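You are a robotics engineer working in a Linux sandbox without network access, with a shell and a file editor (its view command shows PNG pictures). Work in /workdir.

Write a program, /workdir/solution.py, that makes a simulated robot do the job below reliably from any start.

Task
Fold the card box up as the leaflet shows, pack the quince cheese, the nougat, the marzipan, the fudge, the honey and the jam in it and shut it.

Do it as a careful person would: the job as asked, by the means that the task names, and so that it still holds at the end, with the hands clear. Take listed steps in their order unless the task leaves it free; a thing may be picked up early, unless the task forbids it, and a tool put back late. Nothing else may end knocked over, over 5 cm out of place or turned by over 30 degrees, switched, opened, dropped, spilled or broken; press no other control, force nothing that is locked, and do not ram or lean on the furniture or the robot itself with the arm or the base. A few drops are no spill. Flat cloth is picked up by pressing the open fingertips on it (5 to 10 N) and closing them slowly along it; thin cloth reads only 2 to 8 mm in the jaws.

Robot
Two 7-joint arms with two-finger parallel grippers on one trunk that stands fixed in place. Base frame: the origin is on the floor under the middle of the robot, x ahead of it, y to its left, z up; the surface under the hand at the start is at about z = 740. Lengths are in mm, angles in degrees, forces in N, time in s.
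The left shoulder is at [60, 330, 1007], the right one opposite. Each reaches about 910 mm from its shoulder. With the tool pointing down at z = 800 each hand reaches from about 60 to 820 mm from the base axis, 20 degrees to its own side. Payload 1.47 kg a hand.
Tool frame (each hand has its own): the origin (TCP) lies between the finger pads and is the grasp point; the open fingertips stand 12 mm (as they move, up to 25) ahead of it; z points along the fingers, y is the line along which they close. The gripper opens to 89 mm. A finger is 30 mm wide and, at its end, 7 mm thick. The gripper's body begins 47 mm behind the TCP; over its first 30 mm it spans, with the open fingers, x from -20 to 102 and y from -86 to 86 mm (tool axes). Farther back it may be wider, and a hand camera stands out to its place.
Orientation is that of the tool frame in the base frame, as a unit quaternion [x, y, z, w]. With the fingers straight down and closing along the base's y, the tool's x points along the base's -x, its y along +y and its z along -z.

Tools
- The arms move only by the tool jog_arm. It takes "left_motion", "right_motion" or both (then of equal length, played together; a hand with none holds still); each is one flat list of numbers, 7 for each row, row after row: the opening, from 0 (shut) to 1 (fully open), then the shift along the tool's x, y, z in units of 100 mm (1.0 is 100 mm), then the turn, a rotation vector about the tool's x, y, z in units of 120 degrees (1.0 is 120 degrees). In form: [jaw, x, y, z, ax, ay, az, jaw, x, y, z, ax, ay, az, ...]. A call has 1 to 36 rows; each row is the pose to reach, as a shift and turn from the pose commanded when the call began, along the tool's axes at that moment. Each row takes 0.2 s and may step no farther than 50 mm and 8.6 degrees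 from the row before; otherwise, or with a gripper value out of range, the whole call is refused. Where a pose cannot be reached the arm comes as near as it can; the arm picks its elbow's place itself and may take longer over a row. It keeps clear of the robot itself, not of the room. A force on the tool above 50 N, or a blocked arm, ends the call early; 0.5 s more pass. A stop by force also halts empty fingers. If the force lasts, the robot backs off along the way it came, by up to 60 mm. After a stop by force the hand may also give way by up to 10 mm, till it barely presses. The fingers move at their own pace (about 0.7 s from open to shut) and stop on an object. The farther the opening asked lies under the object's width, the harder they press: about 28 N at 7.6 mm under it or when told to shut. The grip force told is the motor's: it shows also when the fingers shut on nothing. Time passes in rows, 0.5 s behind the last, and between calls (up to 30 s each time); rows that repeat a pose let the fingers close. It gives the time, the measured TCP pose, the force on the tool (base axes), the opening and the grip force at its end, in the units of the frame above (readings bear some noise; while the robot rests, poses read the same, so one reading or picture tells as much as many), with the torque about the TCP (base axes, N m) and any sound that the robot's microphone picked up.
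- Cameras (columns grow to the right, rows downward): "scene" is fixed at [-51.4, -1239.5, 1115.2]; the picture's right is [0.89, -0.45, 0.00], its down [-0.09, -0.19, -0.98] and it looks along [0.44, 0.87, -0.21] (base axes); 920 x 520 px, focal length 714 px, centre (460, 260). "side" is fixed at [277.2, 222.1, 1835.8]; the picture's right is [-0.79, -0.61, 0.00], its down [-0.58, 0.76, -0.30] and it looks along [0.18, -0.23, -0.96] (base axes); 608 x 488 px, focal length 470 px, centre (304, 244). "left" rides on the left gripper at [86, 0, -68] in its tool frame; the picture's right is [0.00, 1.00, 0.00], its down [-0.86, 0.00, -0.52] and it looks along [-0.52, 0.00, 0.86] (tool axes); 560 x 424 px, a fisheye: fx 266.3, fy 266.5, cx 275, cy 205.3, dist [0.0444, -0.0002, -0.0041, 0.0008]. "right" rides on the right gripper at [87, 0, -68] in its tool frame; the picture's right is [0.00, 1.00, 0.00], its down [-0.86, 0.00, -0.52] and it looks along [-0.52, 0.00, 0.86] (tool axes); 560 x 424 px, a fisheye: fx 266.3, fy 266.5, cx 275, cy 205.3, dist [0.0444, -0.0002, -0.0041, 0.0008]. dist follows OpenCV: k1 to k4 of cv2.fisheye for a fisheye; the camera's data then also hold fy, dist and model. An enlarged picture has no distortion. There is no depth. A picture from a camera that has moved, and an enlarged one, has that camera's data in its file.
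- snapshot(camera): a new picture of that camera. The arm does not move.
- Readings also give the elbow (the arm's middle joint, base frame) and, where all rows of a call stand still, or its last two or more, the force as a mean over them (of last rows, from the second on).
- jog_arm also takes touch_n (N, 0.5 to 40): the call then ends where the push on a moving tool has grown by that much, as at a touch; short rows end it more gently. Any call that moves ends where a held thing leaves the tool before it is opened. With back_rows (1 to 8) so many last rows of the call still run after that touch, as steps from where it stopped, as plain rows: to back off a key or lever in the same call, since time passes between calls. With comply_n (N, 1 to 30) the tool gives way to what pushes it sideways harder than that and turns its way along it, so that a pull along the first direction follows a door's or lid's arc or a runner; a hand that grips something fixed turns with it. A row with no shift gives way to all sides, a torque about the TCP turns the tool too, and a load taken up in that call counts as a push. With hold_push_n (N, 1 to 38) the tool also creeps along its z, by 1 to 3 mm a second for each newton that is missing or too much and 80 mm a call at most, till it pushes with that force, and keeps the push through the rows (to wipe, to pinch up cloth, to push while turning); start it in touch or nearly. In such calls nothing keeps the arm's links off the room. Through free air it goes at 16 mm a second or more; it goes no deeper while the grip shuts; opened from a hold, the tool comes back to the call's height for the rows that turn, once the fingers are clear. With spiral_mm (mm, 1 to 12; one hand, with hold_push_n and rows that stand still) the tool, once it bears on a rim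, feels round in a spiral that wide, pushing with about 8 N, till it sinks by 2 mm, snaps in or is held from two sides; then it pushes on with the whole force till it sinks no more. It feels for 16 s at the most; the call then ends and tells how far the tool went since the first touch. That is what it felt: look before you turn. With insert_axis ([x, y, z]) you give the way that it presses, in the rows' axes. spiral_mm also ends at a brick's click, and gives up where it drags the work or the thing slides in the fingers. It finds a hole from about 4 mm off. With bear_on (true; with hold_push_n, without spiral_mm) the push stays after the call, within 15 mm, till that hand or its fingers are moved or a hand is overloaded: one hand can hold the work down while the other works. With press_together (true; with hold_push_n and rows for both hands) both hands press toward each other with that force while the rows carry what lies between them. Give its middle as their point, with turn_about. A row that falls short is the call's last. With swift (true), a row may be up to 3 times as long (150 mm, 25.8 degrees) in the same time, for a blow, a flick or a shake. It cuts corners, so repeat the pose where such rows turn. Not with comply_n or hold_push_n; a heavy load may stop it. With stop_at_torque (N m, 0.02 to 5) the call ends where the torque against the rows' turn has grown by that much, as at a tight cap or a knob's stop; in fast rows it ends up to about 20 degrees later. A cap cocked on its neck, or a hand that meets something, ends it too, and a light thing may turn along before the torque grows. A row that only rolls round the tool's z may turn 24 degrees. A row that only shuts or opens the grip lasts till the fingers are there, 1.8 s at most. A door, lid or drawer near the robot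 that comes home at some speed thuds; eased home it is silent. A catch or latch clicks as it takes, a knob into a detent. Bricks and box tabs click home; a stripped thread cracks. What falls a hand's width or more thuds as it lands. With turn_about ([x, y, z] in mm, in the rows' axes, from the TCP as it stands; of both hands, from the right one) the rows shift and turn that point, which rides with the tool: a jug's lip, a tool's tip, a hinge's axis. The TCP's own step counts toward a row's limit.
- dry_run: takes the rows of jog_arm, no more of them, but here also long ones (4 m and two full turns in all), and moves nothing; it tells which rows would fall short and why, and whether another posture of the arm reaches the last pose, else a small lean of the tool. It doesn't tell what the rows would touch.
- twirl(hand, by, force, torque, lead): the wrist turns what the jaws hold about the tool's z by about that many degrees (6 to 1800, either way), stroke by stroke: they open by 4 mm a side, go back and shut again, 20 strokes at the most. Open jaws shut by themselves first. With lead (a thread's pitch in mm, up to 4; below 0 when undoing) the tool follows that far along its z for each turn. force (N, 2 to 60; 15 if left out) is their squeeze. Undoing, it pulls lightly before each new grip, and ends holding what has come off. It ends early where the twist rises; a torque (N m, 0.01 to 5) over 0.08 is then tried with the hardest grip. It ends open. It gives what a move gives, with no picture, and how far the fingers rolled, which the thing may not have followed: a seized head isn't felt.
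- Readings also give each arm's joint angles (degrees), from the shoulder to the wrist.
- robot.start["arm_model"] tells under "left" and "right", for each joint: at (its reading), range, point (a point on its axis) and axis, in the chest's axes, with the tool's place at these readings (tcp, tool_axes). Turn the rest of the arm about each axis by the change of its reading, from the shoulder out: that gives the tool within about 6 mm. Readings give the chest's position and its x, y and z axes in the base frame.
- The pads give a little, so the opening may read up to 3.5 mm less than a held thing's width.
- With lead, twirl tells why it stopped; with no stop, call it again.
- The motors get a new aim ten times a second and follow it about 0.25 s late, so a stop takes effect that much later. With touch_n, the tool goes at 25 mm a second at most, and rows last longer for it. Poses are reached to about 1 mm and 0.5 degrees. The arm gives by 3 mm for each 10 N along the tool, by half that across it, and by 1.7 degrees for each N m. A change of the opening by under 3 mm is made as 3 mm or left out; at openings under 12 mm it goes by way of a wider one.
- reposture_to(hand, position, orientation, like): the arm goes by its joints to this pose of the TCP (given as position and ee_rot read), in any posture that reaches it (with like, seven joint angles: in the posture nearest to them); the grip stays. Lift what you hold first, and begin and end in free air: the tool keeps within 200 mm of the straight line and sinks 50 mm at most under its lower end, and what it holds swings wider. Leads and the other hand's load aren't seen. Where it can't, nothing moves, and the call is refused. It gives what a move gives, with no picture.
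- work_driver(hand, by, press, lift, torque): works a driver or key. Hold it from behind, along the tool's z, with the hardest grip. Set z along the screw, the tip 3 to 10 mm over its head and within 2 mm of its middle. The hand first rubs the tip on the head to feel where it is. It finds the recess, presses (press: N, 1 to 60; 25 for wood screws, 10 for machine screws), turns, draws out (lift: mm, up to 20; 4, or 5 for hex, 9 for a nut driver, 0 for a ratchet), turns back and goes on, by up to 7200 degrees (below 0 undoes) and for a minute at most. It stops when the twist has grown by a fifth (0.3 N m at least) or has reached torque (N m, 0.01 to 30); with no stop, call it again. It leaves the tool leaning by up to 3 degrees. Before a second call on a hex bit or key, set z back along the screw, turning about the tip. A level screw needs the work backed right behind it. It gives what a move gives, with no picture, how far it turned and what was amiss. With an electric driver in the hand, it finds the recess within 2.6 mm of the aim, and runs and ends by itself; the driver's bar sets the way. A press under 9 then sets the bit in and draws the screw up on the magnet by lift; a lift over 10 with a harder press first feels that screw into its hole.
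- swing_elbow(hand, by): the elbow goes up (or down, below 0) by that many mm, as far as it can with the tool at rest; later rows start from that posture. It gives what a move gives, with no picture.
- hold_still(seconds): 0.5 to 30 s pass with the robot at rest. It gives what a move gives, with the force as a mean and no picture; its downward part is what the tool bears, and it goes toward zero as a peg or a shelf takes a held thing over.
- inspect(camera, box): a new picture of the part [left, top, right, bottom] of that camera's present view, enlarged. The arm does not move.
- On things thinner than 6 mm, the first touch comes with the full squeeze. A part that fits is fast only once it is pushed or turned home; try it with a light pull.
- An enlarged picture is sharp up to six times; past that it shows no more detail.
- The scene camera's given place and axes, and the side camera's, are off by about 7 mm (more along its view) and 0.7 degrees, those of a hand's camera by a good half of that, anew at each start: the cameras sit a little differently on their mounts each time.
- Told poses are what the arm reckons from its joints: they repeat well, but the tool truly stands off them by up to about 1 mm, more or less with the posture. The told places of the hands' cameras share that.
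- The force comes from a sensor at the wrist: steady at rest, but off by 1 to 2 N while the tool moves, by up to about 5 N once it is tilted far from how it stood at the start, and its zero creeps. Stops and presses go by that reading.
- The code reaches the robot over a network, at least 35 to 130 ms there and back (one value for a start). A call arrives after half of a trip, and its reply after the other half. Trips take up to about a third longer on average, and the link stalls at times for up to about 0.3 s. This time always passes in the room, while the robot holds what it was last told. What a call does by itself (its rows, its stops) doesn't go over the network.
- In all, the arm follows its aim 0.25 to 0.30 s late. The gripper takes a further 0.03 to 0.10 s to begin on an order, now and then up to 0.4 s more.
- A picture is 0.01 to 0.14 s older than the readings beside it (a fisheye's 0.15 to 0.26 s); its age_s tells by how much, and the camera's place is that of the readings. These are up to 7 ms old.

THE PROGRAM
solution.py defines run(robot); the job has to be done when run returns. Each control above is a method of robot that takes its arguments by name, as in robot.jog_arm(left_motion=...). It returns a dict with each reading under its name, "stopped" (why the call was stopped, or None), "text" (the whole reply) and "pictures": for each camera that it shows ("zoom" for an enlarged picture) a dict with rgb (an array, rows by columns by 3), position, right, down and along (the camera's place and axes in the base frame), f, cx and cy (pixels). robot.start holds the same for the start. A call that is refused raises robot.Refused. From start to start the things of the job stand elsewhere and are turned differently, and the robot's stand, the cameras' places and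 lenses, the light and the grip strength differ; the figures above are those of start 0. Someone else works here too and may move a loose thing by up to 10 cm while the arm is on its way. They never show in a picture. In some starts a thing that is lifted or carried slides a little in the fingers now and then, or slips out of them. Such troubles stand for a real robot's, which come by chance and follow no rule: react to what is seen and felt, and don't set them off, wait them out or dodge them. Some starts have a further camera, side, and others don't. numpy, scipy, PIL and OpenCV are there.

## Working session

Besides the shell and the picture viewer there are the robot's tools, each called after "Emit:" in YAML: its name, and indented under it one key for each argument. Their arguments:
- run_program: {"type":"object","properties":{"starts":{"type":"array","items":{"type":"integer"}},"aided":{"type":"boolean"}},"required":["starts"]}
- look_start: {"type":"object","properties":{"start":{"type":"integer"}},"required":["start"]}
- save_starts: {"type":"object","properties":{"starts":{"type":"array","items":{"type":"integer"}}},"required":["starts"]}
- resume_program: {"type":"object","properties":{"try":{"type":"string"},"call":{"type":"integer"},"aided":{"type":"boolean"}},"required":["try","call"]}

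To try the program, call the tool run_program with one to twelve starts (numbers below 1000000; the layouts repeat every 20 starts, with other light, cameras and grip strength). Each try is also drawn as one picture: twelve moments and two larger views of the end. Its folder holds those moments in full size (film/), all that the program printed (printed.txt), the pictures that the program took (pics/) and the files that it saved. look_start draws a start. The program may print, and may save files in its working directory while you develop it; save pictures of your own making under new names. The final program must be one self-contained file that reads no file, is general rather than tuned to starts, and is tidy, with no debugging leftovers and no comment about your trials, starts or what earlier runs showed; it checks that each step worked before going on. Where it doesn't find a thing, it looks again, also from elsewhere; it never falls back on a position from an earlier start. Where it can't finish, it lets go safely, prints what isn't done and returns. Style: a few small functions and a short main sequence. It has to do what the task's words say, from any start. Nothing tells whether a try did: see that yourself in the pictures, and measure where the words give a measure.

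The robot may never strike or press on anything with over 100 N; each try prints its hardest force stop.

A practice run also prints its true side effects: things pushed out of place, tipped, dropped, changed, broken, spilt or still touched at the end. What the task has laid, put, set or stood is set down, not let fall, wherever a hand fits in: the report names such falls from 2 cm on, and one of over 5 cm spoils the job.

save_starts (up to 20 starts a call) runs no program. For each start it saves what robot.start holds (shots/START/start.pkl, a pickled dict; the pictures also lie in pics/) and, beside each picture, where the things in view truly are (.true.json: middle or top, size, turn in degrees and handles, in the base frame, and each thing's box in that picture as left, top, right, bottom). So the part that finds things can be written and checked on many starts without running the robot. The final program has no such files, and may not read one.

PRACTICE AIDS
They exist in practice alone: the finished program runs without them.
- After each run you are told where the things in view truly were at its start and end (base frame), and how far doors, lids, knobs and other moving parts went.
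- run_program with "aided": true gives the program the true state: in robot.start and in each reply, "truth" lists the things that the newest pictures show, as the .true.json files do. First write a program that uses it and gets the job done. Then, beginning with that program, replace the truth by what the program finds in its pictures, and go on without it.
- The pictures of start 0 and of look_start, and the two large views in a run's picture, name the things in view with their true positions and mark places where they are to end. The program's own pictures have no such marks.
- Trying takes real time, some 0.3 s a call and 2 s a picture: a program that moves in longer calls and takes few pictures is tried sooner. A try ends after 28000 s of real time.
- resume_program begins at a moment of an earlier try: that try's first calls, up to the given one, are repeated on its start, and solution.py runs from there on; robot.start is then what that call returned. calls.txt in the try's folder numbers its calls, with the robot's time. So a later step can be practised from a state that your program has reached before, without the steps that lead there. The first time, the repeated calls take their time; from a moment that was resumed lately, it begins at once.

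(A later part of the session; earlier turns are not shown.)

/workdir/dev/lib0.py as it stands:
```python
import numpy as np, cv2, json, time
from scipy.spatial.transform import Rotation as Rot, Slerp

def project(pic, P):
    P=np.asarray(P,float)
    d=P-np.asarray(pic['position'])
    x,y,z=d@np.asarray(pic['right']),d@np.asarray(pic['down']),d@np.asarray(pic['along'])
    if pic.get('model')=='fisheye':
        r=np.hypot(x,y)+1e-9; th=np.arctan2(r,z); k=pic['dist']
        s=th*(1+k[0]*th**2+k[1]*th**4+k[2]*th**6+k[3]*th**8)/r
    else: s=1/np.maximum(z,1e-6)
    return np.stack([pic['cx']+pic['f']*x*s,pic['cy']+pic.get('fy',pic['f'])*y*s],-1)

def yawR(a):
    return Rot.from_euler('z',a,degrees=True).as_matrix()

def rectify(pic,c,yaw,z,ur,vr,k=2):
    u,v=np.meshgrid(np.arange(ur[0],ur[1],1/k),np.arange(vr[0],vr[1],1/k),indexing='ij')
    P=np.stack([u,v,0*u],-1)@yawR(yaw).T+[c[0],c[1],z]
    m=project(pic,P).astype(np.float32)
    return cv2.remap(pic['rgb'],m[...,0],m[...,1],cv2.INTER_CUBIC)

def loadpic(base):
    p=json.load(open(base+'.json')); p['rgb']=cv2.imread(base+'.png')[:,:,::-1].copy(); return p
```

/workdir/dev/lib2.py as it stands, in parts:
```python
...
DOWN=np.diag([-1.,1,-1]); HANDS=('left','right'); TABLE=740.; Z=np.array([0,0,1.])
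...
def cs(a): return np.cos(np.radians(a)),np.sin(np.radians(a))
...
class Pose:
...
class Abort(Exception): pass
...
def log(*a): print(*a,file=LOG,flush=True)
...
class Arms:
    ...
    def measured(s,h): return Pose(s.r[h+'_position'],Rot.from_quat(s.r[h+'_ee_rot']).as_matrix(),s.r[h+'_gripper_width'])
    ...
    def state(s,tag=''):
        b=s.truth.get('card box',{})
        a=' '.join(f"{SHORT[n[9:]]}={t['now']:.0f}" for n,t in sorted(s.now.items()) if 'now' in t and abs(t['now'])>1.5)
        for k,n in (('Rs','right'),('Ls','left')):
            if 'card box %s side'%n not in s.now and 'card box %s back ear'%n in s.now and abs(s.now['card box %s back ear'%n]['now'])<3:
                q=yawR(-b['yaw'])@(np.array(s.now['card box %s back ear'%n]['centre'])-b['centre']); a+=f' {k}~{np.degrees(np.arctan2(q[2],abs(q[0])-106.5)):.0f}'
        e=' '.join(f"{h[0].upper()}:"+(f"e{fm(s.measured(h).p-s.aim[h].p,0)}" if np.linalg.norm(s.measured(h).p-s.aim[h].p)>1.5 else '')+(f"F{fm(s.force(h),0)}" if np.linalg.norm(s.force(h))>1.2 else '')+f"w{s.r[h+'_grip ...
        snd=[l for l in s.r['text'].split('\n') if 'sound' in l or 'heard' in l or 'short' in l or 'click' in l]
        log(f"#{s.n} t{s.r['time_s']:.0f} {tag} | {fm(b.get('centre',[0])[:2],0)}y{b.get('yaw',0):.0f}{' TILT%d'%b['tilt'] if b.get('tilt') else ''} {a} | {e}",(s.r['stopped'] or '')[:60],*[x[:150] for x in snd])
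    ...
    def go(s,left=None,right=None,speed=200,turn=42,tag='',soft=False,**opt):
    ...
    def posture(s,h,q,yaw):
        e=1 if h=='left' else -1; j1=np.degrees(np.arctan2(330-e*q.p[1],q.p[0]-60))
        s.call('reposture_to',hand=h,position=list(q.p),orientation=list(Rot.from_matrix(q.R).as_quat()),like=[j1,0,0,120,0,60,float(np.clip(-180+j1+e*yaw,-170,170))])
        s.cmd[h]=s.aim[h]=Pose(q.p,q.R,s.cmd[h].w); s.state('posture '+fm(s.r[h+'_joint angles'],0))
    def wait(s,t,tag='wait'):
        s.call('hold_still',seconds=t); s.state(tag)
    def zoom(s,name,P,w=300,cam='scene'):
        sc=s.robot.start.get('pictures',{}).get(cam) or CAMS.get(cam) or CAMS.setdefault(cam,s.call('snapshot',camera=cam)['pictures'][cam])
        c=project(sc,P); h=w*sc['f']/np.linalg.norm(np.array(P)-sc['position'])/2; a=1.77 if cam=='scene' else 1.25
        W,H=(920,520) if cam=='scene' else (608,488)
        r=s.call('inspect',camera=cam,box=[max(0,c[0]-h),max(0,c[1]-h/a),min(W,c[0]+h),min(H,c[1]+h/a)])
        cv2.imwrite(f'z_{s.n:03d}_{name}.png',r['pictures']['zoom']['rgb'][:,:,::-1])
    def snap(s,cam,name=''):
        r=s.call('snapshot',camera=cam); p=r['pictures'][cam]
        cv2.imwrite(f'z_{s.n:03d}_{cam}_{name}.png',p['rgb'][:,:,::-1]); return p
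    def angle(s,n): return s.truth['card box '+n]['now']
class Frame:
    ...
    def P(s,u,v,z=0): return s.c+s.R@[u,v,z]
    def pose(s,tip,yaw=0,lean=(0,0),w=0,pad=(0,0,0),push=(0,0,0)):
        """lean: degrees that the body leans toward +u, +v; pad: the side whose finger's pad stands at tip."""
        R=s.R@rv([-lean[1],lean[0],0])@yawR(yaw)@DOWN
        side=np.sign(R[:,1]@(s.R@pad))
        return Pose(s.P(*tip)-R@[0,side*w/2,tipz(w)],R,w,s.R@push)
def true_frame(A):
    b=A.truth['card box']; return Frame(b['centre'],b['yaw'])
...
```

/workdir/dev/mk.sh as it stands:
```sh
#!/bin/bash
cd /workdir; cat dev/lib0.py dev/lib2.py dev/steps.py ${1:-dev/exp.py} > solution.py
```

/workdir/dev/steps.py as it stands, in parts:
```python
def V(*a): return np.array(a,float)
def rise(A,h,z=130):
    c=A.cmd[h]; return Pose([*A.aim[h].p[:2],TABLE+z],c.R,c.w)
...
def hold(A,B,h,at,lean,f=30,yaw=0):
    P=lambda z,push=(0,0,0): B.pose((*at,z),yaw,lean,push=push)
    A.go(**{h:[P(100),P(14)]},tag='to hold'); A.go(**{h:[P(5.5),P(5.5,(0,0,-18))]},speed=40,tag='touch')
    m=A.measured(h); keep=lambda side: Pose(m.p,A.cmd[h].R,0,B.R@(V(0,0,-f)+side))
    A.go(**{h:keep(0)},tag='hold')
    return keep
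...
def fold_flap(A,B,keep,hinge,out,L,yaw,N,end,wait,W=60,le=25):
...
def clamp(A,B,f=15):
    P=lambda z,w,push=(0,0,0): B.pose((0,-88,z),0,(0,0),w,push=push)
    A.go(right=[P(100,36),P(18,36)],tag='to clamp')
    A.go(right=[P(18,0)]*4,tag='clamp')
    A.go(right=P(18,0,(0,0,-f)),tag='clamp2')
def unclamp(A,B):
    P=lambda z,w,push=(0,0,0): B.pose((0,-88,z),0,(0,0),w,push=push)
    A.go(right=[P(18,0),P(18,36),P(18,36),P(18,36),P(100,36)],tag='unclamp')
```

```bash
cd /workdir
cat > dev/exp.py <<'E'
def main(A):
    B=true_frame(A)
    A.cmd['right'].w=0
    B=Frame(B.P(0,-100),B.yaw)
    A.go(right=B.pose((0,-88,18),0,(0,0),0),speed=80,tag='drag')
    unclamp(A,B); B=true_frame(A)
    A.go(left=[rise(A,'left'),B.pose((0,350,130),180,w=60),B.pose((0,400,130),270,w=60)],tag='park')
    for s in (-1,1):
        A.go(left=[rise(A,'left'),B.pose((0,400,130),270,w=60)],tag='park')
        keep=hold(A,B,'right',(-s*55,200),(-s*10,-25),29)
        fold_flap(A,true_frame(A),keep,V(s*102,250,0),V(s,0,0),40,270,21,112,2,le=15)
        A.go(right=rise(A,'right'))
    A.go(left=[rise(A,'left'),B.pose((0,400,130),180,w=60)],tag='park')
    keep=hold(A,B,'right',(0,185),(0,-30),33)
    fold_flap(A,true_frame(A),keep,V(0,315.5,0),V(0,1,0),42.5,180,24,162,7,le=30)
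    A.go(right=rise(A,'right')); A.go(left=B.pose((0,400,200),180,w=60),right=B.pose((0,-100,200),0)); A.zoom('done',B.P(0,150,40),500)
E
python3 - <<'E'
s=open('dev/lib2.py').read()
s=s.replace("""+f"w{s.r[h+'_gripper_width']:.0f}" for h in HANDS)""","""+f"w{s.r[h+'_gripper_width']:.0f}"+(f" D{np.linalg.norm(s.measured(h).p-s.cmd[h].p):.0f}" if np.linalg.norm(s.measured(h).p-s.cmd[h].p)>22 else '') for h in HANDS)""")
open('dev/lib2.py','w').write(s)
E
dev/mk.sh
```

```text
(no output)
```

Emit:
resume_program:
  try: "043_start11"
  call: 108
  aided: true

```text
start 11: the program ran to its end; ended at 268 s after 42 calls; force stops 0; side effects: none; picture: runs/044_start11/film.png
truly, at the start (base frame, mm): card box middle [422.0, 18.0, 741.0], turned -1.0 degrees; quince cheese middle [314.0, 449.0, 750.0], turned 50.0 degrees; card box inside top [422.0, 19.0, 743.0], turned -1.0 degrees; nougat middle [455.0, 439.0, 749.0], turned 58.0 degrees; marzipan middle [617.0, 451.0, 749.0], turned -80.0 degrees; fudge middle [296.0, -303.0, 750.0], turned 82.0 degrees; honey middle [452.0, -295.0, 751.0], turned 9.0 degrees; jam middle [675.0, -236.0, 751.0], turned -145.0 degrees; card box inner wall middle [419.0, -157.0, 741.0], turned to -0.0 degrees (shut 90.0, open 0.0); card box wall top middle [420.0, -129.0, 741.0], turned to -0.0 degrees (shut 90.0, open 0.0); card box front wall middle [420.0, -100.0, 741.0], turned to -0.0 degrees (shut 90.0, open 0.0); card box lid middle [426.0, 247.0, 741.0], turned to 0.0 degrees (shut 90.0, open 0.0); card box back wall middle [424.0, 135.0, 741.0], turned to -0.0 degrees (shut 90.0, open 0.0); card box right front ear middle [552.0, -102.0, 741.0], turned to -0.0 degrees (shut 90.0, open 0.0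); card box left lid wing middle [304.0, 252.0, 741.0], turned to 0.0 degrees (shut 90.0, open 0.0); card box right lid wing middle [548.0, 248.0, 741.0], turned to 0.0 degrees (shut 90.0, open 0.0)
truly, at the end (base frame, mm): card box middle [407.0, -90.0, 742.0], turned -1.0 degrees; quince cheese middle [314.0, 449.0, 750.0], turned 50.0 degrees; card box inside top [407.0, -88.0, 743.0], turned -1.0 degrees; nougat middle [455.0, 439.0, 749.0], turned 58.0 degrees; marzipan middle [617.0, 451.0, 749.0], turned -80.0 degrees; fudge middle [296.0, -303.0, 750.0], turned 82.0 degrees; honey middle [452.0, -295.0, 751.0], turned 9.0 degrees; jam middle [675.0, -236.0, 751.0], turned -145.0 degrees; card box wall top middle [406.0, -178.0, 793.0], turned to 84.6 degrees (shut 90.0, open 0.0); card box inner wall middle [406.0, -175.0, 768.0], turned to 94.6 degrees (shut 90.0, open 0.0); card box front wall middle [406.0, -182.0, 767.0], turned to 89.5 degrees (shut 90.0, open 0.0); card box right front ear middle [483.0, -179.0, 767.0], turned to 89.6 degrees (shut 90.0, open 0.0); card box left front ear middle [329.0, -177.0, 767.0], turned to 89.6 degrees (shut 90.0, open 0.0); card box lid flap middle [411.0, 234.0, 761.0], turned to 67.7 degrees (shut 90.0, open 0.0); card box right side middle [513.0, -91.0, 767.0], turned to 90.0 degrees (shut 90.0, open 0.0); card box left side middle [300.0, -88.0, 767.0], turned to 90.1 degrees (shut 90.0, open 0.0)
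truly, parts that move: card box inner wall turns from 90 (shut) to 0 (open) degrees: -0 at the start, -0 to 97.6 on the way, 94.6 at the end; card box wall top turns from 90 (shut) to 0 (open) degrees: -0 at the start, -0 to 84.6 on the way, 84.6 at the end; card box front wall turns from 90 (shut) to 0 (open) degrees: -0 at the start, -0 to 89.7 on the way, 89.5 at the end; card box lid turns from 90 (shut) to 0 (open) degrees: 0 at the start, -0.1 to 0.1 on the way, 0 at the end; card box back wall turns from 90 (shut) to 0 (open) degrees: -0 at the start, -0.2 to 0.2 on the way, -0 at the end; card box right front ear turns from 90 (shut) to 0 (open) degrees: -0 at the start, -0 to 89.6 on the way, 89.6 at the end; card box left lid wing turns from 90 (shut) to 0 (open) degrees: 0 at the start, 0 to 118.8 on the way, 65.4 at the end; card box right lid wing turns from 90 (shut) to 0 (open) degrees: 0 at the start, 0 to 120.1 on the way, 66.2 at the end
```

```bash
cd /workdir; dev/rep | sed -E 's/(fw|iw|wt|Lfe|Rfe|Ls|Rs|Lbe|Rbe)=[0-9]* //g'
```

```text
#1 t183 drag | (414,-80)y-1 | L:w26 R:w10 
#2 t186 unclamp | (414,-81)y-1 | L:w26 R:w36 
#6 t196 touch | (415,-80)y-1 | L:w60 R:F(-2,-2,22)w0 
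#7 t197 hold | (415,-80)y-1 | L:w60 R:F(-4,-3,33)w0 D23 
#8 t200 to edge | (415,-80)y-1 | L:w60 R:F(-4,-3,33)w0 D23 
#9 t202 load | (414,-79)y-2 | L:e(2,1,-1)F(-17,1,0)w63 R:F(9,-1,31)w0 D30 
#10 t205 lift | (413,-79)y-2 Lw=62 | L:e(-5,1,4)F(-18,7,21)w65 R:F(1,-1,32)w0 D25 
#11 t207 over | (413,-79)y-2 Lw=118 | L:e(3,-1,1)F(-3,0,4)w61 R:F(1,0,30)w0 D25 
#12 t209 wait | (413,-79)y-2 Lw=119 | L:e(3,-1,1)F(-3,0,4)w61 R:F(1,0,30)w0 D25 
#13 t210 back | (413,-79)y-2 Lw=66 | L:w60 R:F(-2,-1,32)w0 D24 
#14 t212 free | (413,-79)y-2 Lw=66 | L:w60 R:F(-2,-1,32)w0 D24 
#18 t220 touch | (410,-83)y-2 Lw=65 | L:w60 R:F(-0,-1,22)w0 
#19 t221 hold | (410,-83)y-2 Lw=65 | L:w60 R:F(-0,-0,32)w0 
#20 t223 to edge | (410,-83)y-2 Lw=65 | L:e(-1,-1,-1)w60 R:F(-1,-0,33)w0 
#21 t225 load | (411,-83)y-2 Lw=65 | L:e(-2,-1,-1)F(20,1,0)w64 R:F(-11,2,31)w0 
#22 t228 lift | (411,-82)y-1 Lw=65 Rw=65 | L:e(5,-0,5)F(11,3,11)w63 R:F(-3,1,32)w0 
#23 t230 over | (411,-82)y-1 Lw=65 Rw=120 | L:e(-4,-1,-1)F(3,1,5)w61 R:F(-3,0,32)w0 
#24 t232 wait | (411,-82)y-1 Lw=65 Rw=120 | L:e(-4,-1,-1)F(2,1,5)w61 R:F(-3,0,32)w0 
#25 t234 back | (411,-82)y-1 Lw=65 Rw=66 | L:e(-1,-1,-1)w60 R:F(-1,-0,33)w0 
#26 t235 free | (411,-82)y-1 Lw=65 Rw=66 | L:e(-0,-1,-2)w60 R:F(-0,0,32)w0 
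#30 t244 touch | (410,-86)y-1 Lw=65 Rw=66 | L:w60 R:e(-0,-1,-2)F(0,1,19)w0 
#31 t245 hold | (410,-86)y-1 Lw=65 Rw=66 | L:w60 R:F(0,2,34)w0 
#32 t246 to edge | (410,-86)y-1 Lw=65 Rw=66 | L:w60 R:F(0,1,35)w0 
#33 t248 load | (410,-86)y-1 Lw=65 Rw=66 | L:e(0,-3,-1)F(1,23,2)w64 R:F(-0,-13,35)w0 
#34 t251 lift | (410,-86)y-1 Lw=65 flap=74 Rw=66 | L:e(1,1,5)F(-7,11,21)w63 R:F(0,-4,35)w0 
#35 t253 over | (410,-86)y-1 Lw=65 flap=141 Rw=66 | L:e(-1,-1,-2)F(1,1,3)w62 R:F(-1,-2,35)w0 
#36 t261 wait | (410,-86)y-1 Lw=65 flap=142 Rw=66 | L:e(-1,-2,-2)F(1,1,3)w62 R:F(-0,-2,35)w0 
#37 t263 back | (410,-86)y-1 Lw=65 flap=68 Rw=66 | L:F(-1,2,4)w61 R:F(-1,-0,36)w0 
#38 t264 free | (410,-86)y-1 Lw=65 flap=68 Rw=66 | L:w60 R:F(-1,-1,36)w0 
#39 t266  | (407,-90)y-1 Lw=65 flap=68 Rw=66 | L:w60 R:e(-0,0,-2)w0 
#40 t268  | (407,-90)y-1 flap=68 | L:w60 R:w0 
/workdir/runs/044_start11 1
```

View /workdir/tmp/m.png

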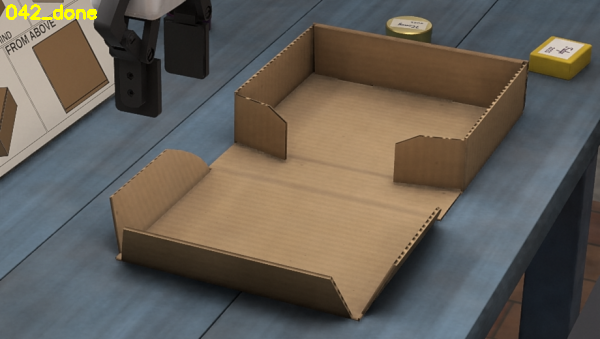

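```bash
cd /workdir; cat > dev/exp.py <<'E'
def main(A):
    B=true_frame(A)
    A.zoom('over',B.P(0,310,30),200); A.snap('left'); A.snap('right')
    m=A.measured('left'); log(B.R.T@(m.p-B.c), B.R.T@m.R, B.R.T@(np.array(A.truth['card box lid flap']['centre'])-B.c))
E
dev/mk.sh
```

```text
(no output)
```

Emit:
resume_program:
  try: "044_start11"
  call: 144
  aided: true

```text
start 11: the program ran to its end; ended at 261 s after 4 calls; force stops 0; side effects: sweets box lid is still touched; sweets box flap is still touched; picture: runs/045_start11/film.png
truly, at the start (base frame, mm): card box middle [422.0, 18.0, 741.0], turned -1.0 degrees; quince cheese middle [314.0, 449.0, 750.0], turned 50.0 degrees; card box inside top [422.0, 19.0, 743.0], turned -1.0 degrees; nougat middle [455.0, 439.0, 749.0], turned 58.0 degrees; marzipan middle [617.0, 451.0, 749.0], turned -80.0 degrees; fudge middle [296.0, -303.0, 750.0], turned 82.0 degrees; honey middle [452.0, -295.0, 751.0], turned 9.0 degrees; jam middle [675.0, -236.0, 751.0], turned -145.0 degrees; card box inner wall middle [419.0, -157.0, 741.0], turned to -0.0 degrees (shut 90.0, open 0.0); card box wall top middle [420.0, -129.0, 741.0], turned to -0.0 degrees (shut 90.0, open 0.0); card box front wall middle [420.0, -100.0, 741.0], turned to -0.0 degrees (shut 90.0, open 0.0); card box lid middle [426.0, 247.0, 741.0], turned to 0.0 degrees (shut 90.0, open 0.0); card box back wall middle [424.0, 135.0, 741.0], turned to -0.0 degrees (shut 90.0, open 0.0); card box right front ear middle [552.0, -102.0, 741.0], turned to -0.0 degrees (shut 90.0, open 0.0); card box left lid wing middle [304.0, 252.0, 741.0], turned to 0.0 degrees (shut 90.0, open 0.0); card box right lid wing middle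 [548.0, 248.0, 741.0], turned to 0.0 degrees (shut 90.0, open 0.0)
truly, at the end (base frame, mm): card box middle [410.0, -86.0, 742.0], turned -1.0 degrees; quince cheese middle [314.0, 449.0, 750.0], turned 50.0 degrees; card box inside top [410.0, -85.0, 743.0], turned -1.0 degrees; nougat middle [455.0, 439.0, 749.0], turned 58.0 degrees; marzipan middle [617.0, 451.0, 749.0], turned -80.0 degrees; fudge middle [296.0, -303.0, 750.0], turned 82.0 degrees; honey middle [452.0, -295.0, 751.0], turned 9.0 degrees; jam middle [675.0, -236.0, 751.0], turned -145.0 degrees; card box lid flap middle [414.0, 213.0, 755.0], turned to 141.7 degrees (shut 90.0, open 0.0); card box lid middle [413.0, 143.0, 741.0], turned to 0.0 degrees (shut 90.0, open 0.0); card box back wall middle [411.0, 31.0, 741.0], turned to -0.0 degrees (shut 90.0, open 0.0); card box right back ear middle [490.0, 8.0, 767.0], turned to 74.6 degrees (shut 90.0, open 0.0); card box left back ear middle [333.0, 9.0, 767.0], turned to 77.5 degrees (shut 90.0, open 0.0); card box left lid wing middle [303.0, 148.0, 760.0], turned to 65.4 degrees (shut 90.0, open 0.0); card box right lid wing middle [523.0, 144.0, 760.0], turned to 66.2 degrees (shut 90.0, open 0.0); card box right side middle [516.0, -88.0, 767.0], turned to 90.0 degrees (shut 90.0, open 0.0)
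truly, parts that move: card box inner wall turns from 90 (shut) to 0 (open) degrees: -0 at the start, -0 to 96.3 on the way, 94.6 at the end; card box wall top turns from 90 (shut) to 0 (open) degrees: -0 at the start, -0 to 84.5 on the way, 84.5 at the end; card box front wall turns from 90 (shut) to 0 (open) degrees: -0 at the start, -0 to 89.7 on the way, 89.5 at the end; card box lid turns from 90 (shut) to 0 (open) degrees: 0 at the start, 0 to 0.1 on the way, 0 at the end; card box back wall turns from 90 (shut) to 0 (open) degrees: -0 at the start, -0.2 to -0 on the way, -0 at the end; card box right front ear turns from 90 (shut) to 0 (open) degrees: -0 at the start, -0 to -0 on the way, -0 at the end; card box left lid wing turns from 90 (shut) to 0 (open) degrees: 0 at the start, 0 to 118.8 on the way, 65.4 at the end; card box right lid wing turns from 90 (shut) to 0 (open) degrees: 0 at the start, 0 to 120.1 on the way, 66.2 at the end
```

```bash
cd /workdir; dev/rep
```

```text
[ -0.6 268.6  43.1] [[ 1.  -0.  -0. ]
 [-0.  -0.9 -0.5]
 [-0.   0.5 -0.9]] [ -1.2 299.   15. ]
/workdir/runs/045_start11 3
```

View /workdir/tmp/m.png

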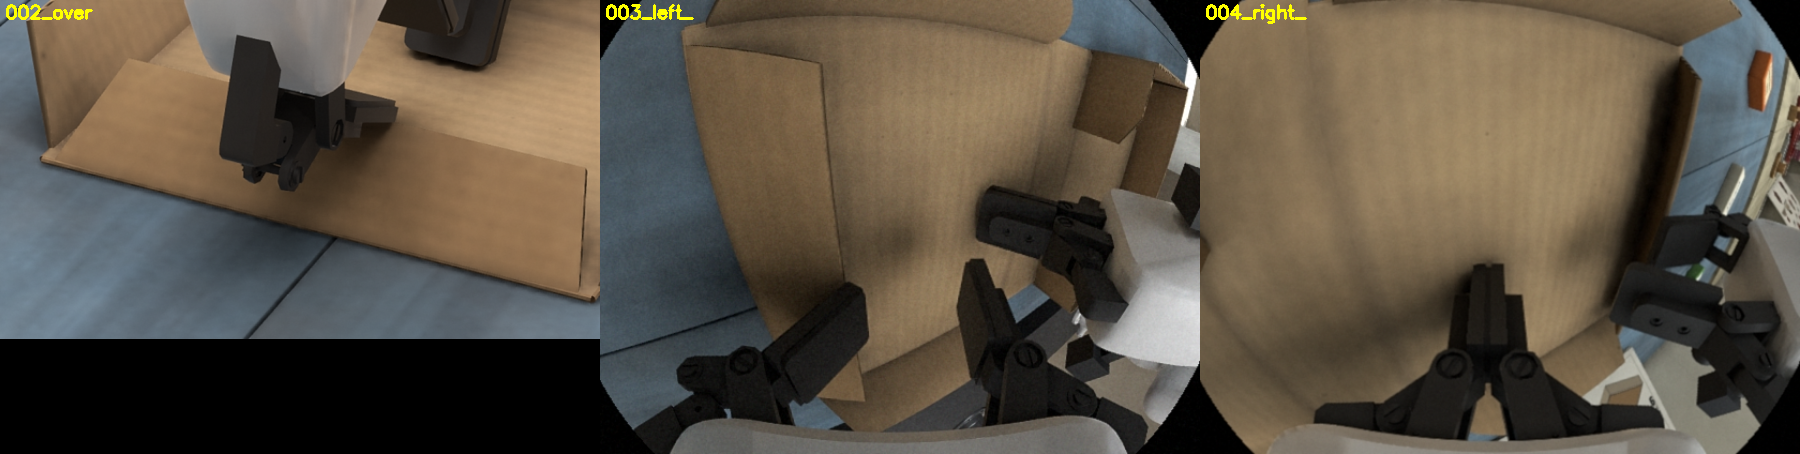

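```bash
cd /workdir
cat >> dev/steps.py <<'E'
def overbend(A,B,h,hinge,out,L,yaw,th0,end,wait):
    def P(th,f=3,z=0):
        c,sn=cs(th); n=Z*c-out*sn
        return B.pose(hinge+Z*(1.5+z)+(L-8)*(out*c+Z*sn)-1.5*n+out*15,yaw,out*8,0,push=f*n)
    A.go(**{h:[P(th0,0,70),P(th0,0)]},tag='to over')
    A.go(**{h:[P(t) for t in np.arange(th0+20,end-10,20)]+[P(end,6)]},speed=60,tag='over')
    A.wait(wait)
    A.go(**{h:[P(t,0) for t in np.arange(end-20,70,-20)]+[P(70,0),P(70,0,70)]},speed=100,tag='back')
def raise_lid(A,B):
    out=V(0,1,0); W=86
    def P(th,r,le,push=0,lift=0):
        c,sn=cs(th); d=out*c+Z*sn; n=Z*c-out*sn
        return B.pose(V(0,91.5,0)+r*d,180,out*le,W,out,-push*d+lift*n)
    q=lambda z: B.pose((0,327,z),180,out*5,W,out)
    A.go(left=[q(100),q(8)],tag='to edge')
    A.go(left=[q(0),P(0,225.5,5,0,-2),P(0,225.5,5,9,-2)],speed=40,tag='load')
    A.go(left=[P(3,225.5,5,9,1),P(8,225,7,7,1),P(15,224,10,5,1)],speed=60,tag='15')
    A.go(left=[P(25,223,15,4,1),P(35,222,21,3,1),P(45,219,27,2,1)],speed=80,tag='45')
    A.go(left=[P(55,213,33,0,1),P(65,208,39,0,1),P(75,205,45,0,1)],speed=80,tag='75')
    A.go(left=[P(85,205,50,0,1),P(95,205,50,0,1),P(104,205,50,0,1)],speed=80,tag='104'); A.zoom('up',B.P(0,50,120),450)
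    A.wait(6)
    A.go(left=[P(t,205,50) for t in (95,85,75,65,55)],speed=120,tag='back')
    A.go(left=P(52,290,50),tag='off')
def turn_box(A,B,to):
    way=[Frame(B.c+(to.c-B.c)*k,B.yaw+(to.yaw-B.yaw)*k) for k in np.linspace(0,1,7)[1:]]
    A.go(right=[b.pose((0,-88,18),0,(0,0),0) for b in way],speed=80,turn=30,tag='turn')
ITEMS={'quince cheese':('left',44,0,(0,42)),'nougat':('left',30,90,(-58,41)),'marzipan':('left',30,90,(58,41)),
       'honey':('right',48,None,(-58,-34)),'jam':('right',48,None,(58,-34)),'fudge':('right',44,0,(0,-28))}
def pack(A,B,name):
    h,w,off,at=ITEMS[name]; t=A.truth[name]; e=1 if h=='left' else -1; c=t['centre']
    j1=np.degrees(np.arctan2(330-e*c[1],c[0]-60))
    yaw=e*max(0,25-j1) if off is None else e*((e*(t['yaw']+off)-(25-j1))%180+25-j1)
    F=Frame(c,0); P=lambda z,w: F.pose((0,0,z),yaw,w=w)
    A.posture(h,P(110,w+25),yaw)
    A.go(**{h:[P(40,w+25),P(9,w+25)]},tag='down')
    A.go(**{h:[P(9,w-4)]*4},tag='grip')
    A.go(**{h:P(75,w-4)},tag='lift'); A.wait(.5)
    Q=lambda z,w: B.pose((*at,z),90,w=w)
    mid=Pose((P(75,w-4).p+Q(75,w-4).p)/2,yawR((yaw+B.yaw+90)/2)@DOWN,w-4)
    A.go(**{h:[mid,Q(75,w-4),Q(20,w-4)]},tag='carry')
    A.go(**{h:Q(11.5,w-4)},speed=40,tag='set')
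    A.go(**{h:[Q(11.5,w+8)]*3+[Q(90,w+8)]},tag='release')
E
cat > dev/exp.py <<'E'
def main(A):
    B=true_frame(A)
    clamp(A,B,8)
    overbend(A,B,'left',V(0,315.5,0),V(0,1,0),42.5,270,50,165,7)
    B=true_frame(A); raise_lid(A,B)
    to=Frame((440,-60),-90); turn_box(A,true_frame(A),to); unclamp(A,to); A.zoom('turned',to.P(0,50,100),450)
    B=true_frame(A)
    A.go(right=B.pose((250,0,120),90))
    for n in ITEMS:
        if n=='honey': A.go(left=B.pose((-250,0,120),90))
        pack(A,B,n)
    A.go(right=B.pose((250,0,120),90)); A.zoom('packed',to.P(0,50,100),450,'side')
E
dev/mk.sh; python3 dev/fake.py; python3 -c "
import json,glob
for t in json.load(open(glob.glob('shots/11/pics/*side.true.json')[0]))['things'][:4]: print(t)"
```

```text
104: clearance 24 L.finger R.wrist
time 123.00000000000001
{'name': 'card box', 'centre': [422.0, 18.0, 741.0], 'size': [213.0, 183.0, 3.0], 'yaw': -1.0, 'tilt': 0, 'foot_top_z': [740.0, 743.0], 'box': [263, 231, 380, 353]}
{'name': 'quince cheese', 'centre': [314.0, 449.0, 750.0], 'size': [56.0, 44.0, 20.0], 'yaw': 50.0, 'tilt': 0, 'foot_top_z': [740.0, 760.0], 'box': [117, 400, 155, 432]}
{'name': 'card box inside', 'top': [422.0, 19.0, 743.0], 'size': [186.0, 146.0], 'yaw': -1.0}
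{'name': 'nougat', 'centre': [455.0, 439.0, 749.0], 'size': [30.0, 72.0, 18.0], 'yaw': 58.0, 'tilt': 0, 'foot_top_z': [740.0, 758.0], 'box': [110, 343, 132, 365]}
```

```bash
cd /workdir; sed -i 's/(-58,41)/(-58,37)/; s/(58,41)/(58,37)/; s/(0,42))/(0,38))/; s/(-58,-34)/(-58,-36)/; s/(58,-34)/(58,-36)/' dev/steps.py; dev/mk.sh
```

```text
(no output)
```

Emit:
resume_program:
  try: "044_start11"
  call: 148
  aided: true

```text
start 11: the program ran to its end; ended at 358 s after 38 calls; force stops 1, the hardest at 57 N; side effects: sweets box left back ear is still touched; sweets nougat is still touched; picture: runs/046_start11/film.png
truly, at the start (base frame, mm): card box middle [422.0, 18.0, 741.0], turned -1.0 degrees; quince cheese middle [314.0, 449.0, 750.0], turned 50.0 degrees; card box inside top [422.0, 19.0, 743.0], turned -1.0 degrees; nougat middle [455.0, 439.0, 749.0], turned 58.0 degrees; marzipan middle [617.0, 451.0, 749.0], turned -80.0 degrees; fudge middle [296.0, -303.0, 750.0], turned 82.0 degrees; honey middle [452.0, -295.0, 751.0], turned 9.0 degrees; jam middle [675.0, -236.0, 751.0], turned -145.0 degrees; card box inner wall middle [419.0, -157.0, 741.0], turned to -0.0 degrees (shut 90.0, open 0.0); card box wall top middle [420.0, -129.0, 741.0], turned to -0.0 degrees (shut 90.0, open 0.0); card box front wall middle [420.0, -100.0, 741.0], turned to -0.0 degrees (shut 90.0, open 0.0); card box lid middle [426.0, 247.0, 741.0], turned to 0.0 degrees (shut 90.0, open 0.0); card box back wall middle [424.0, 135.0, 741.0], turned to -0.0 degrees (shut 90.0, open 0.0); card box right front ear middle [552.0, -102.0, 741.0], turned to -0.0 degrees (shut 90.0, open 0.0); card box left lid wing middle [304.0, 252.0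, 741.0], turned to 0.0 degrees (shut 90.0, open 0.0); card box right lid wing middle [548.0, 248.0, 741.0], turned to 0.0 degrees (shut 90.0, open 0.0)
truly, at the end (base frame, mm): card box middle [383.0, -88.0, 744.0], turned -87.0 degrees; quince cheese middle [464.0, -58.0, 753.0], turned -179.0 degrees; card box inside top [385.0, -88.0, 745.0], turned -87.0 degrees; nougat middle [467.0, -4.0, 799.0], turned -89.0 degrees; marzipan middle [617.0, 451.0, 749.0], turned -80.0 degrees; fudge middle [296.0, -303.0, 750.0], turned 82.0 degrees; honey middle [452.0, -295.0, 751.0], turned 9.0 degrees; jam middle [675.0, -236.0, 751.0], turned -145.0 degrees; card box left back ear middle [478.0, -4.0, 766.0], turned to 68.3 degrees (shut 90.0, open 0.0); card box left side middle [378.0, 18.0, 769.0], turned to 91.1 degrees (shut 90.0, open 0.0); card box back wall middle [500.0, -82.0, 741.0], turned to 1.3 degrees (shut 90.0, open 0.0); card box left lid wing middle [608.0, 34.0, 768.0], turned to 65.2 degrees (shut 90.0, open 0.0); card box right back ear middle [483.0, -163.0, 767.0], turned to 74.3 degrees (shut 90.0, open 0.0); card box right side middle [389.0, -195.0, 769.0], turned to 89.1 degrees (shut 90.0, open 0.0); card box lid middle [612.0, -77.0, 750.0], turned to 5.6 degrees (shut 90.0, open 0.0); card box left front ear middle [292.0, -16.0, 771.0], turned to 89.6 degrees (shut 90.0, open 0.0)
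truly, parts that move: card box inner wall turns from 90 (shut) to 0 (open) degrees: -0 at the start, -0 to 95.1 on the way, 92.7 at the end; card box wall top turns from 90 (shut) to 0 (open) degrees: -0 at the start, -0 to 86.5 on the way, 86.5 at the end; card box front wall turns from 90 (shut) to 0 (open) degrees: -0 at the start, -0 to 90.3 on the way, 89.4 at the end; card box lid turns from 90 (shut) to 0 (open) degrees: 0 at the start, 0 to 8.5 on the way, 5.6 at the end; card box back wall turns from 90 (shut) to 0 (open) degrees: -0 at the start, -0.4 to 3.8 on the way, 1.3 at the end; card box right front ear turns from 90 (shut) to 0 (open) degrees: -0 at the start, -0 to 89.8 on the way, 89.6 at the end; card box left lid wing turns from 90 (shut) to 0 (open) degrees: 0 at the start, 0 to 65.4 on the way, 65.2 at the end; card box right lid wing turns from 90 (shut) to 0 (open) degrees: 0 at the start, 0 to 66.2 on the way, 66 at the end
```

```bash
cd /workdir; dev/rep | sed -E 's/(fw|iw|wt|Lfe|Rfe|Ls|Rs|Lbe|Rbe)=[0-9]* //g'
```

```text
#1 t270 to clamp | (407,-90)y-1 | L:w60 R:w36 
#2 t272 clamp | (407,-91)y-1 | L:w60 R:e(0,-1,-1)w10 
#3 t273 clamp2 | (407,-91)y-1 | L:w60 R:F(0,0,8)w10 
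#4 t276 to over | (407,-92)y-1 flap=68 | L:w0 R:e(-0,-2,-1)F(-2,0,7)w10 
#5 t278 over | (407,-92)y-1 Lw=65 flap=164 Rw=66 | L:e(-0,-1,-2)F(1,1,3)w0 R:e(-0,-2,-1)F(-0,0,8)w10 
#6 t286 wait | (407,-92)y-1 Lw=65 flap=165 Rw=66 | L:e(-1,-1,-2)F(1,1,2)w0 R:e(-0,-2,-1)F(-0,-0,7)w10 
#7 t288 back | (406,-92)y-1 flap=98 | L:w0 R:e(-0,-2,-1)F(-2,-0,6)w10 
#8 t291 to edge | (406,-92)y-1 Lw=65 flap=98 Rw=66 | L:w86 R:e(-1,-2,-2)F(-2,0,7)w10 
#9 t293 load | (406,-93)y-1 Lw=65 flap=98 Rw=66 | L:e(-0,-3,-0)F(-0,6,2)w87 R:e(-0,-3,-2)F(-1,-3,6)w10 
#10 t295 15 | (406,-94)y-1 Lw=65 lid=8 flap=98 Rw=66 | L:e(-0,-2,-1)F(-0,4,-0)w87 R:e(-0,-3,-2)F(1,-3,6)w10 
#11 t298 45 | (406,-92)y-1 lid=4 flap=98 | L:e(-1,-0,-2)w86 R:e(-1,-2,-3)F(-2,-0,6)w10 
#12 t300 75 | (406,-91)y-1 | L:w86 R:e(-1,-2,-3)F(1,1,6)w10 
#13 t303 104 | (406,-91)y-1 | L:e(-2,-0,-2)w86 R:e(-1,-2,-3)F(-0,0,4)w10 
#16 t310 wait | (406,-91)y-1 | L:e(-2,-1,-2)w86 R:e(-1,-2,-3)F(-0,0,5)w9 
#17 t312 back | (406,-91)y-1 | L:e(-1,0,-2)w86 R:e(-1,-2,-3)F(-0,0,4)w9 
#18 t314 off | (406,-91)y-1 | L:e(-1,-1,-1)w86 R:e(-1,-2,-3)F(-2,0,6)w9 
#19 t318 turn | (441,-61)y-89 TILT1 | L:e(-1,-1,-1)w86 R:e(0,-1,-2)w10 
#20 t322 unclamp | (425,-59)y-89 TILT3 | L:e(-1,-1,-1)w86 R:e(0,-1,-1)w36 
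#23 t329 posture (-61,-37,38,161,27,53,4) | (383,-88)y-87 Rw=66 | L:w86 R:w0 
#24 t330 down | (383,-88)y-87 Rw=66 | L:w69 R:w0 
#25 t332 grip | (383,-88)y-87 Rw=66 | L:w44 R:w0 
#26 t333 lift | (383,-88)y-87 Rw=66 | L:w44 R:w0 
#27 t334 wait | (383,-88)y-87 Rw=66 | L:w44 R:w0 
#28 t341 carry | (383,-88)y-87 lid=6 | L:F(0,1,-1)w44 R:w0 
#29 t342 set | (383,-88)y-87 Lw=65 lid=6 | L:w44 R:w0 
#30 t343 release | (383,-88)y-87 lid=6 | L:w53 R:w0 
#31 t346 posture (-20,-3,5,138,0,46,-47) | (383,-88)y-87 Rw=66 | L:w53 R:w0 
#32 t348 down | (383,-88)y-87 Rw=66 | L:w55 R:w0 
#33 t350 grip | (383,-88)y-87 Rw=66 | L:w30 R:w0 
#34 t351 lift | (383,-88)y-87 Rw=66 | L:w30 R:w0 
#35 t352 wait | (383,-88)y-87 Rw=66 | L:w30 R:w0 
#36 t357 carry | (383,-88)y-87 TILT4 bw=4 Lw=65 lid=6 | L:e(6,-3,29)F(-8,10,47)w30 D30 R:w0 
#37 t358 set | (383,-88)y-87 TILT1 Lw=65 lid=6 | L:e(8,-4,39)F(-2,2,3)w30 R:w0 stopped in row 2 (left hand): the force on the tool passed i
ABORT set
/workdir/runs/046_start11 3
```

View /workdir/tmp/m.png

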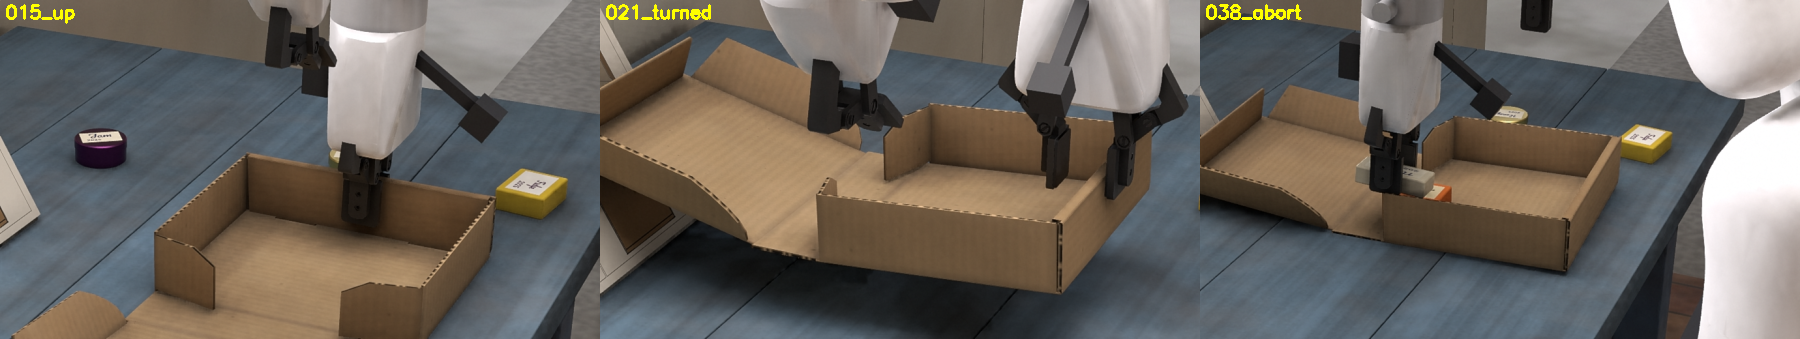

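```bash
cd /workdir; grep -E "^#(2[3-7]|3[1-5]) |left_ft_force|left_gripper|mean" $(dev/last)/full.txt | awk '/^#23 /{f=1} /^#28 /{f=0} f' | head -60 | paste -sd' ' | sed 's/#/\n#/g' | cut -c1-330
```

```text
#23 reposture_to time_s: 329.1 left_ft_force: [-0.2, 0.3, -0.7] left_gripper_width: 86.0 left_gripper_force: 0.1 
#24 jog_arm time_s: 330.4 left_ft_force: [-0.1, 0.4, -0.3] left_gripper_width: 69.1 left_gripper_force: 0.1 
#25 jog_arm time_s: 331.7 left_ft_force: [0.0, 0.5, -0.3] left_mean force: [-0.01, 0.57, -0.46] left_gripper_width: 43.9 left_gripper_force: 18.7 right_mean force: [0.42, 0.3, 0.14] 
#26 jog_arm time_s: 332.9 left_ft_force: [0.0, 0.3, -1.0] left_gripper_width: 43.9 left_gripper_force: 18.6 
#27 hold_still time_s: 334.0 left_ft_force: [-0.1, 0.4, -1.0] left_mean force: [-0.07, 0.33, -1.02] left_gripper_width: 43.9 left_gripper_force: 18.7 right_mean force: [0.43, 0.54, 0.05] left_ft_force: [0.2, 0.7, -1.1] left_gripper_width: 43.9 left_gripper_force: 18.8 left_ft_force: [0.5, 0.6, 0.4] left_gripper_width: 43.9 left_
#31 reposture_to time_s: 346.1 left_ft_force: [-0.4, 0.6, -0.6] left_gripper_width: 52.6 left_gripper_force: 0.0 
#32 jog_arm time_s: 348.1 left_ft_force: [0.2, 0.4, -0.4] left_gripper_width: 55.1 left_gripper_force: 0.0 
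#33 jog_arm time_s: 350.0 left_ft_force: [0.2, 0.5, -0.6] left_mean force: [0.08, 0.53, -0.49] left_gripper_width: 29.5 left_gripper_force: 7.9 right_mean force: [0.41, 0.25, 0.22] 
#34 jog_arm time_s: 351.0 left_ft_force: [-0.3, 0.3, -1.1] left_gripper_width: 29.5 left_gripper_force: 8.2 
#35 hold_still time_s: 352.1 left_ft_force: [-0.1, 0.6, -0.9] left_mean force: [-0.02, 0.54, -0.9] left_gripper_width: 29.5 left_gripper_force: 8.3 right_mean force: [0.48, 0.52, 0.24] left_ft_force: [-8.2, 10.3, 47.4] left_gripper_width: 30.2 left_gripper_force: 11.7
```

```bash
cd /workdir; python3 - <<'E'
s=open('dev/steps.py').read()
a=s.index('def raise_lid'); b=s.index('def turn_box')
s=s[:a]+'''def E(a): return V(0,*cs(a))
def raise_lid(A,B):
    def G(la,w,up=16,push=0): return B.pose(V(0,142.5,1.5)+173*E(la)+up*E(la+97),180,(0,-la-7),w,push=-push*E(la))
    A.go(left=[G(0,30,80),G(0,30)],tag='to flap'); A.go(left=[G(0,0)]*4,tag='pinch')
    A.go(left=[G(t,0,push=2) for t in range(8,49,8)],speed=120,tag='lid48'); A.zoom('lid',B.P(0,150,100),450); A.wait(3)
    A.go(left=[G(t,0) for t in (40,32,24)]+[G(24,30)]*3+[G(24,30,70)],speed=120,tag='lid24')
    def T(p,le,f=0): return B.pose(p+15*E(-le),90,(0,le),0,push=(0,-f,0))
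    def L(be,la,d): return V(0,91.5,1.5)+51*E(be)+d*E(be+la)+1.5*E(be+la-90)
    W=lambda be: V(0,91.5,1.5)+42*E(be)+1.5*E(be-90)
    A.go(left=[B.pose((0,340,150),135,(0,10)),T(V(0,345,100),45),T(V(0,330,32),45),T(V(0,290,32),45)],tag='under')
    A.go(left=[T(L(0,30,145),45),T(L(12,38,145),45),T(L(25,38,140),48)],speed=120,tag='b25')
    A.go(left=[T(L(40,38,110),55),T(L(55,35,70),60)],speed=100,tag='b55')
    A.go(left=[T(L(68,30,25),60),T(W(76),60)],speed=80,tag='b76')
    A.go(left=[T(W(90),60,5)],speed=60,tag='b90'); A.zoom('up',B.P(0,50,120),450)
    A.wait(7)
    A.go(left=[T(W(70),60),T(V(0,140,43),60),T(V(0,230,50),60)],speed=120,tag='back')
    A.go(left=[B.pose((0,320,120),90,(0,10))],tag='off')
'''+s[b:]
open('dev/steps.py','w').write(s)
s=open('dev/exp.py').read()
s=s.replace("    clamp(A,B,8)\n    overbend(A,B,'left',V(0,315.5,0),V(0,1,0),42.5,270,50,165,7)\n","    A.cmd['right'].w=0\n")
s=s.replace("    to=Frame","    if A.angle('back wall')<35: raise Abort('wall')\n    to=Frame")
open('dev/exp.py','w').write(s)
E
dev/mk.sh; python3 dev/fake.py
```

```text
time 37.2
```

Emit:
resume_program:
  try: "046_start11"
  call: 155
  aided: true

```text
start 11: the program ran to its end; ended at 327 s after 17 calls; force stops 0; side effects: sweets box front is still touched; sweets box inner is still touched; picture: runs/047_start11/film.png
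truly, at the start (base frame, mm): card box middle [422.0, 18.0, 741.0], turned -1.0 degrees; quince cheese middle [314.0, 449.0, 750.0], turned 50.0 degrees; card box inside top [422.0, 19.0, 743.0], turned -1.0 degrees; nougat middle [455.0, 439.0, 749.0], turned 58.0 degrees; marzipan middle [617.0, 451.0, 749.0], turned -80.0 degrees; fudge middle [296.0, -303.0, 750.0], turned 82.0 degrees; honey middle [452.0, -295.0, 751.0], turned 9.0 degrees; jam middle [675.0, -236.0, 751.0], turned -145.0 degrees; card box inner wall middle [419.0, -157.0, 741.0], turned to -0.0 degrees (shut 90.0, open 0.0); card box wall top middle [420.0, -129.0, 741.0], turned to -0.0 degrees (shut 90.0, open 0.0); card box front wall middle [420.0, -100.0, 741.0], turned to -0.0 degrees (shut 90.0, open 0.0); card box lid middle [426.0, 247.0, 741.0], turned to 0.0 degrees (shut 90.0, open 0.0); card box back wall middle [424.0, 135.0, 741.0], turned to -0.0 degrees (shut 90.0, open 0.0); card box right front ear middle [552.0, -102.0, 741.0], turned to -0.0 degrees (shut 90.0, open 0.0); card box left lid wing middle [304.0, 252.0, 741.0], turned to 0.0 degrees (shut 90.0, open 0.0); card box right lid wing middle [548.0, 248.0, 741.0], turned to 0.0 degrees (shut 90.0, open 0.0)
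truly, at the end (base frame, mm): card box middle [405.0, -92.0, 742.0], turned -1.0 degrees; quince cheese middle [314.0, 449.0, 750.0], turned 50.0 degrees; card box inside top [405.0, -90.0, 743.0], turned -1.0 degrees; nougat middle [455.0, 439.0, 749.0], turned 58.0 degrees; marzipan middle [617.0, 451.0, 749.0], turned -80.0 degrees; fudge middle [296.0, -303.0, 750.0], turned 82.0 degrees; honey middle [452.0, -295.0, 751.0], turned 9.0 degrees; jam middle [675.0, -236.0, 751.0], turned -145.0 degrees; card box inner wall middle [404.0, -177.0, 768.0], turned to 94.0 degrees (shut 90.0, open 0.0); card box front wall middle [404.0, -183.0, 767.0], turned to 90.0 degrees (shut 90.0, open 0.0); card box wall top middle [404.0, -180.0, 793.0], turned to 86.6 degrees (shut 90.0, open 0.0); card box right front ear middle [481.0, -181.0, 767.0], turned to 89.6 degrees (shut 90.0, open 0.0); card box left front ear middle [327.0, -179.0, 767.0], turned to 89.6 degrees (shut 90.0, open 0.0); card box right side middle [512.0, -94.0, 767.0], turned to 89.7 degrees (shut 90.0, open 0.0); card box left side middle [299.0, -90.0, 767.0], turned to 90.3 degrees (shut 90.0, open 0.0); card box lid flap middle [408.0, 79.0, 911.0], turned to 97.9 degrees (shut 90.0, open 0.0)
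truly, parts that move: card box inner wall turns from 90 (shut) to 0 (open) degrees: -0 at the start, -0 to 95.1 on the way, 94 at the end; card box wall top turns from 90 (shut) to 0 (open) degrees: -0 at the start, -0 to 86.6 on the way, 86.6 at the end; card box front wall turns from 90 (shut) to 0 (open) degrees: -0 at the start, -0 to 90.5 on the way, 90 at the end; card box lid turns from 90 (shut) to 0 (open) degrees: 0 at the start, 0 to 133 on the way, 73.5 at the end; card box back wall turns from 90 (shut) to 0 (open) degrees: -0 at the start, -0.1 to 8.3 on the way, -0 at the end; card box right front ear turns from 90 (shut) to 0 (open) degrees: -0 at the start, -0 to 90 on the way, 89.6 at the end; card box left lid wing turns from 90 (shut) to 0 (open) degrees: 0 at the start, 0 to 65.4 on the way, 65.4 at the end; card box right lid wing turns from 90 (shut) to 0 (open) degrees: 0 at the start, 0 to 66.2 on the way, 66.2 at the end
```

```bash
cd /workdir; dev/rep | sed -E 's/(fw|iw|wt|Lfe|Rfe|Ls|Rs|Lbe|Rbe)=[0-9]* //g'
```

```text
#1 t291 to flap | (406,-92)y-1 Lw=65 flap=98 Rw=66 | L:w30 R:F(-0,1,5)w10 
#2 t293 pinch | (406,-92)y-1 Lw=65 flap=97 Rw=66 | L:w3 R:F(-0,1,6)w10 
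#3 t295 lid48 | (406,-94)y-1 Lw=65 lid=40 flap=100 Rw=66 | L:e(0,2,1)F(1,5,2)w3 R:e(0,-1,-1)F(-1,-3,9)w10 
#6 t299 wait | (406,-94)y-1 Lw=65 lid=41 flap=100 Rw=66 | L:e(0,1,0)F(1,4,2)w3 R:e(0,-1,-1)F(0,-3,6)w10 
#7 t303 lid24 | (406,-91)y-1 lid=15 flap=98 | L:w30 R:F(1,0,3)w10 
#8 t307 under | (406,-91)y-1 lid=17 flap=98 | L:w0 R:e(-0,1,-1)F(0,1,4)w9 
#9 t309 b25 | (406,-91)y-1 TILT1 Lw=65 lid=53 flap=98 Rw=66 | L:F(0,1,-2)w0 R:F(1,0,7)w10 
#10 t312 b55 | (406,-92)y-1 bw=8 lid=93 flap=98 Rw=66 | L:e(-0,1,-1)F(0,2,0)w0 R:F(-1,-1,5)w9 
#11 t313 b76 | (405,-92)y-1 lid=131 | L:e(1,3,11)F(-3,11,31)w0 R:e(-0,-0,-2)F(1,-1,3)w9 
#12 t314 b90 | (406,-97)y-1 lid=132 | L:e(2,8,9)F(-4,25,30)w0 R:e(-0,-4,-2)F(2,-10,5)w10 
#14 t322 wait | (406,-97)y-1 lid=133 | L:e(2,7,9)F(-3,24,30)w0 R:e(-0,-4,-2)F(1,-11,4)w10 
#15 t325 back | (405,-91)y-1 lid=74 | L:w0 R:e(-0,1,-2)F(-1,0,5)w9 
#16 t327 off | (405,-92)y-1 lid=74 flap=98 | L:w0 R:e(-1,0,-2)F(-0,1,4)w9 
ABORT wall
/workdir/runs/047_start11 3
```

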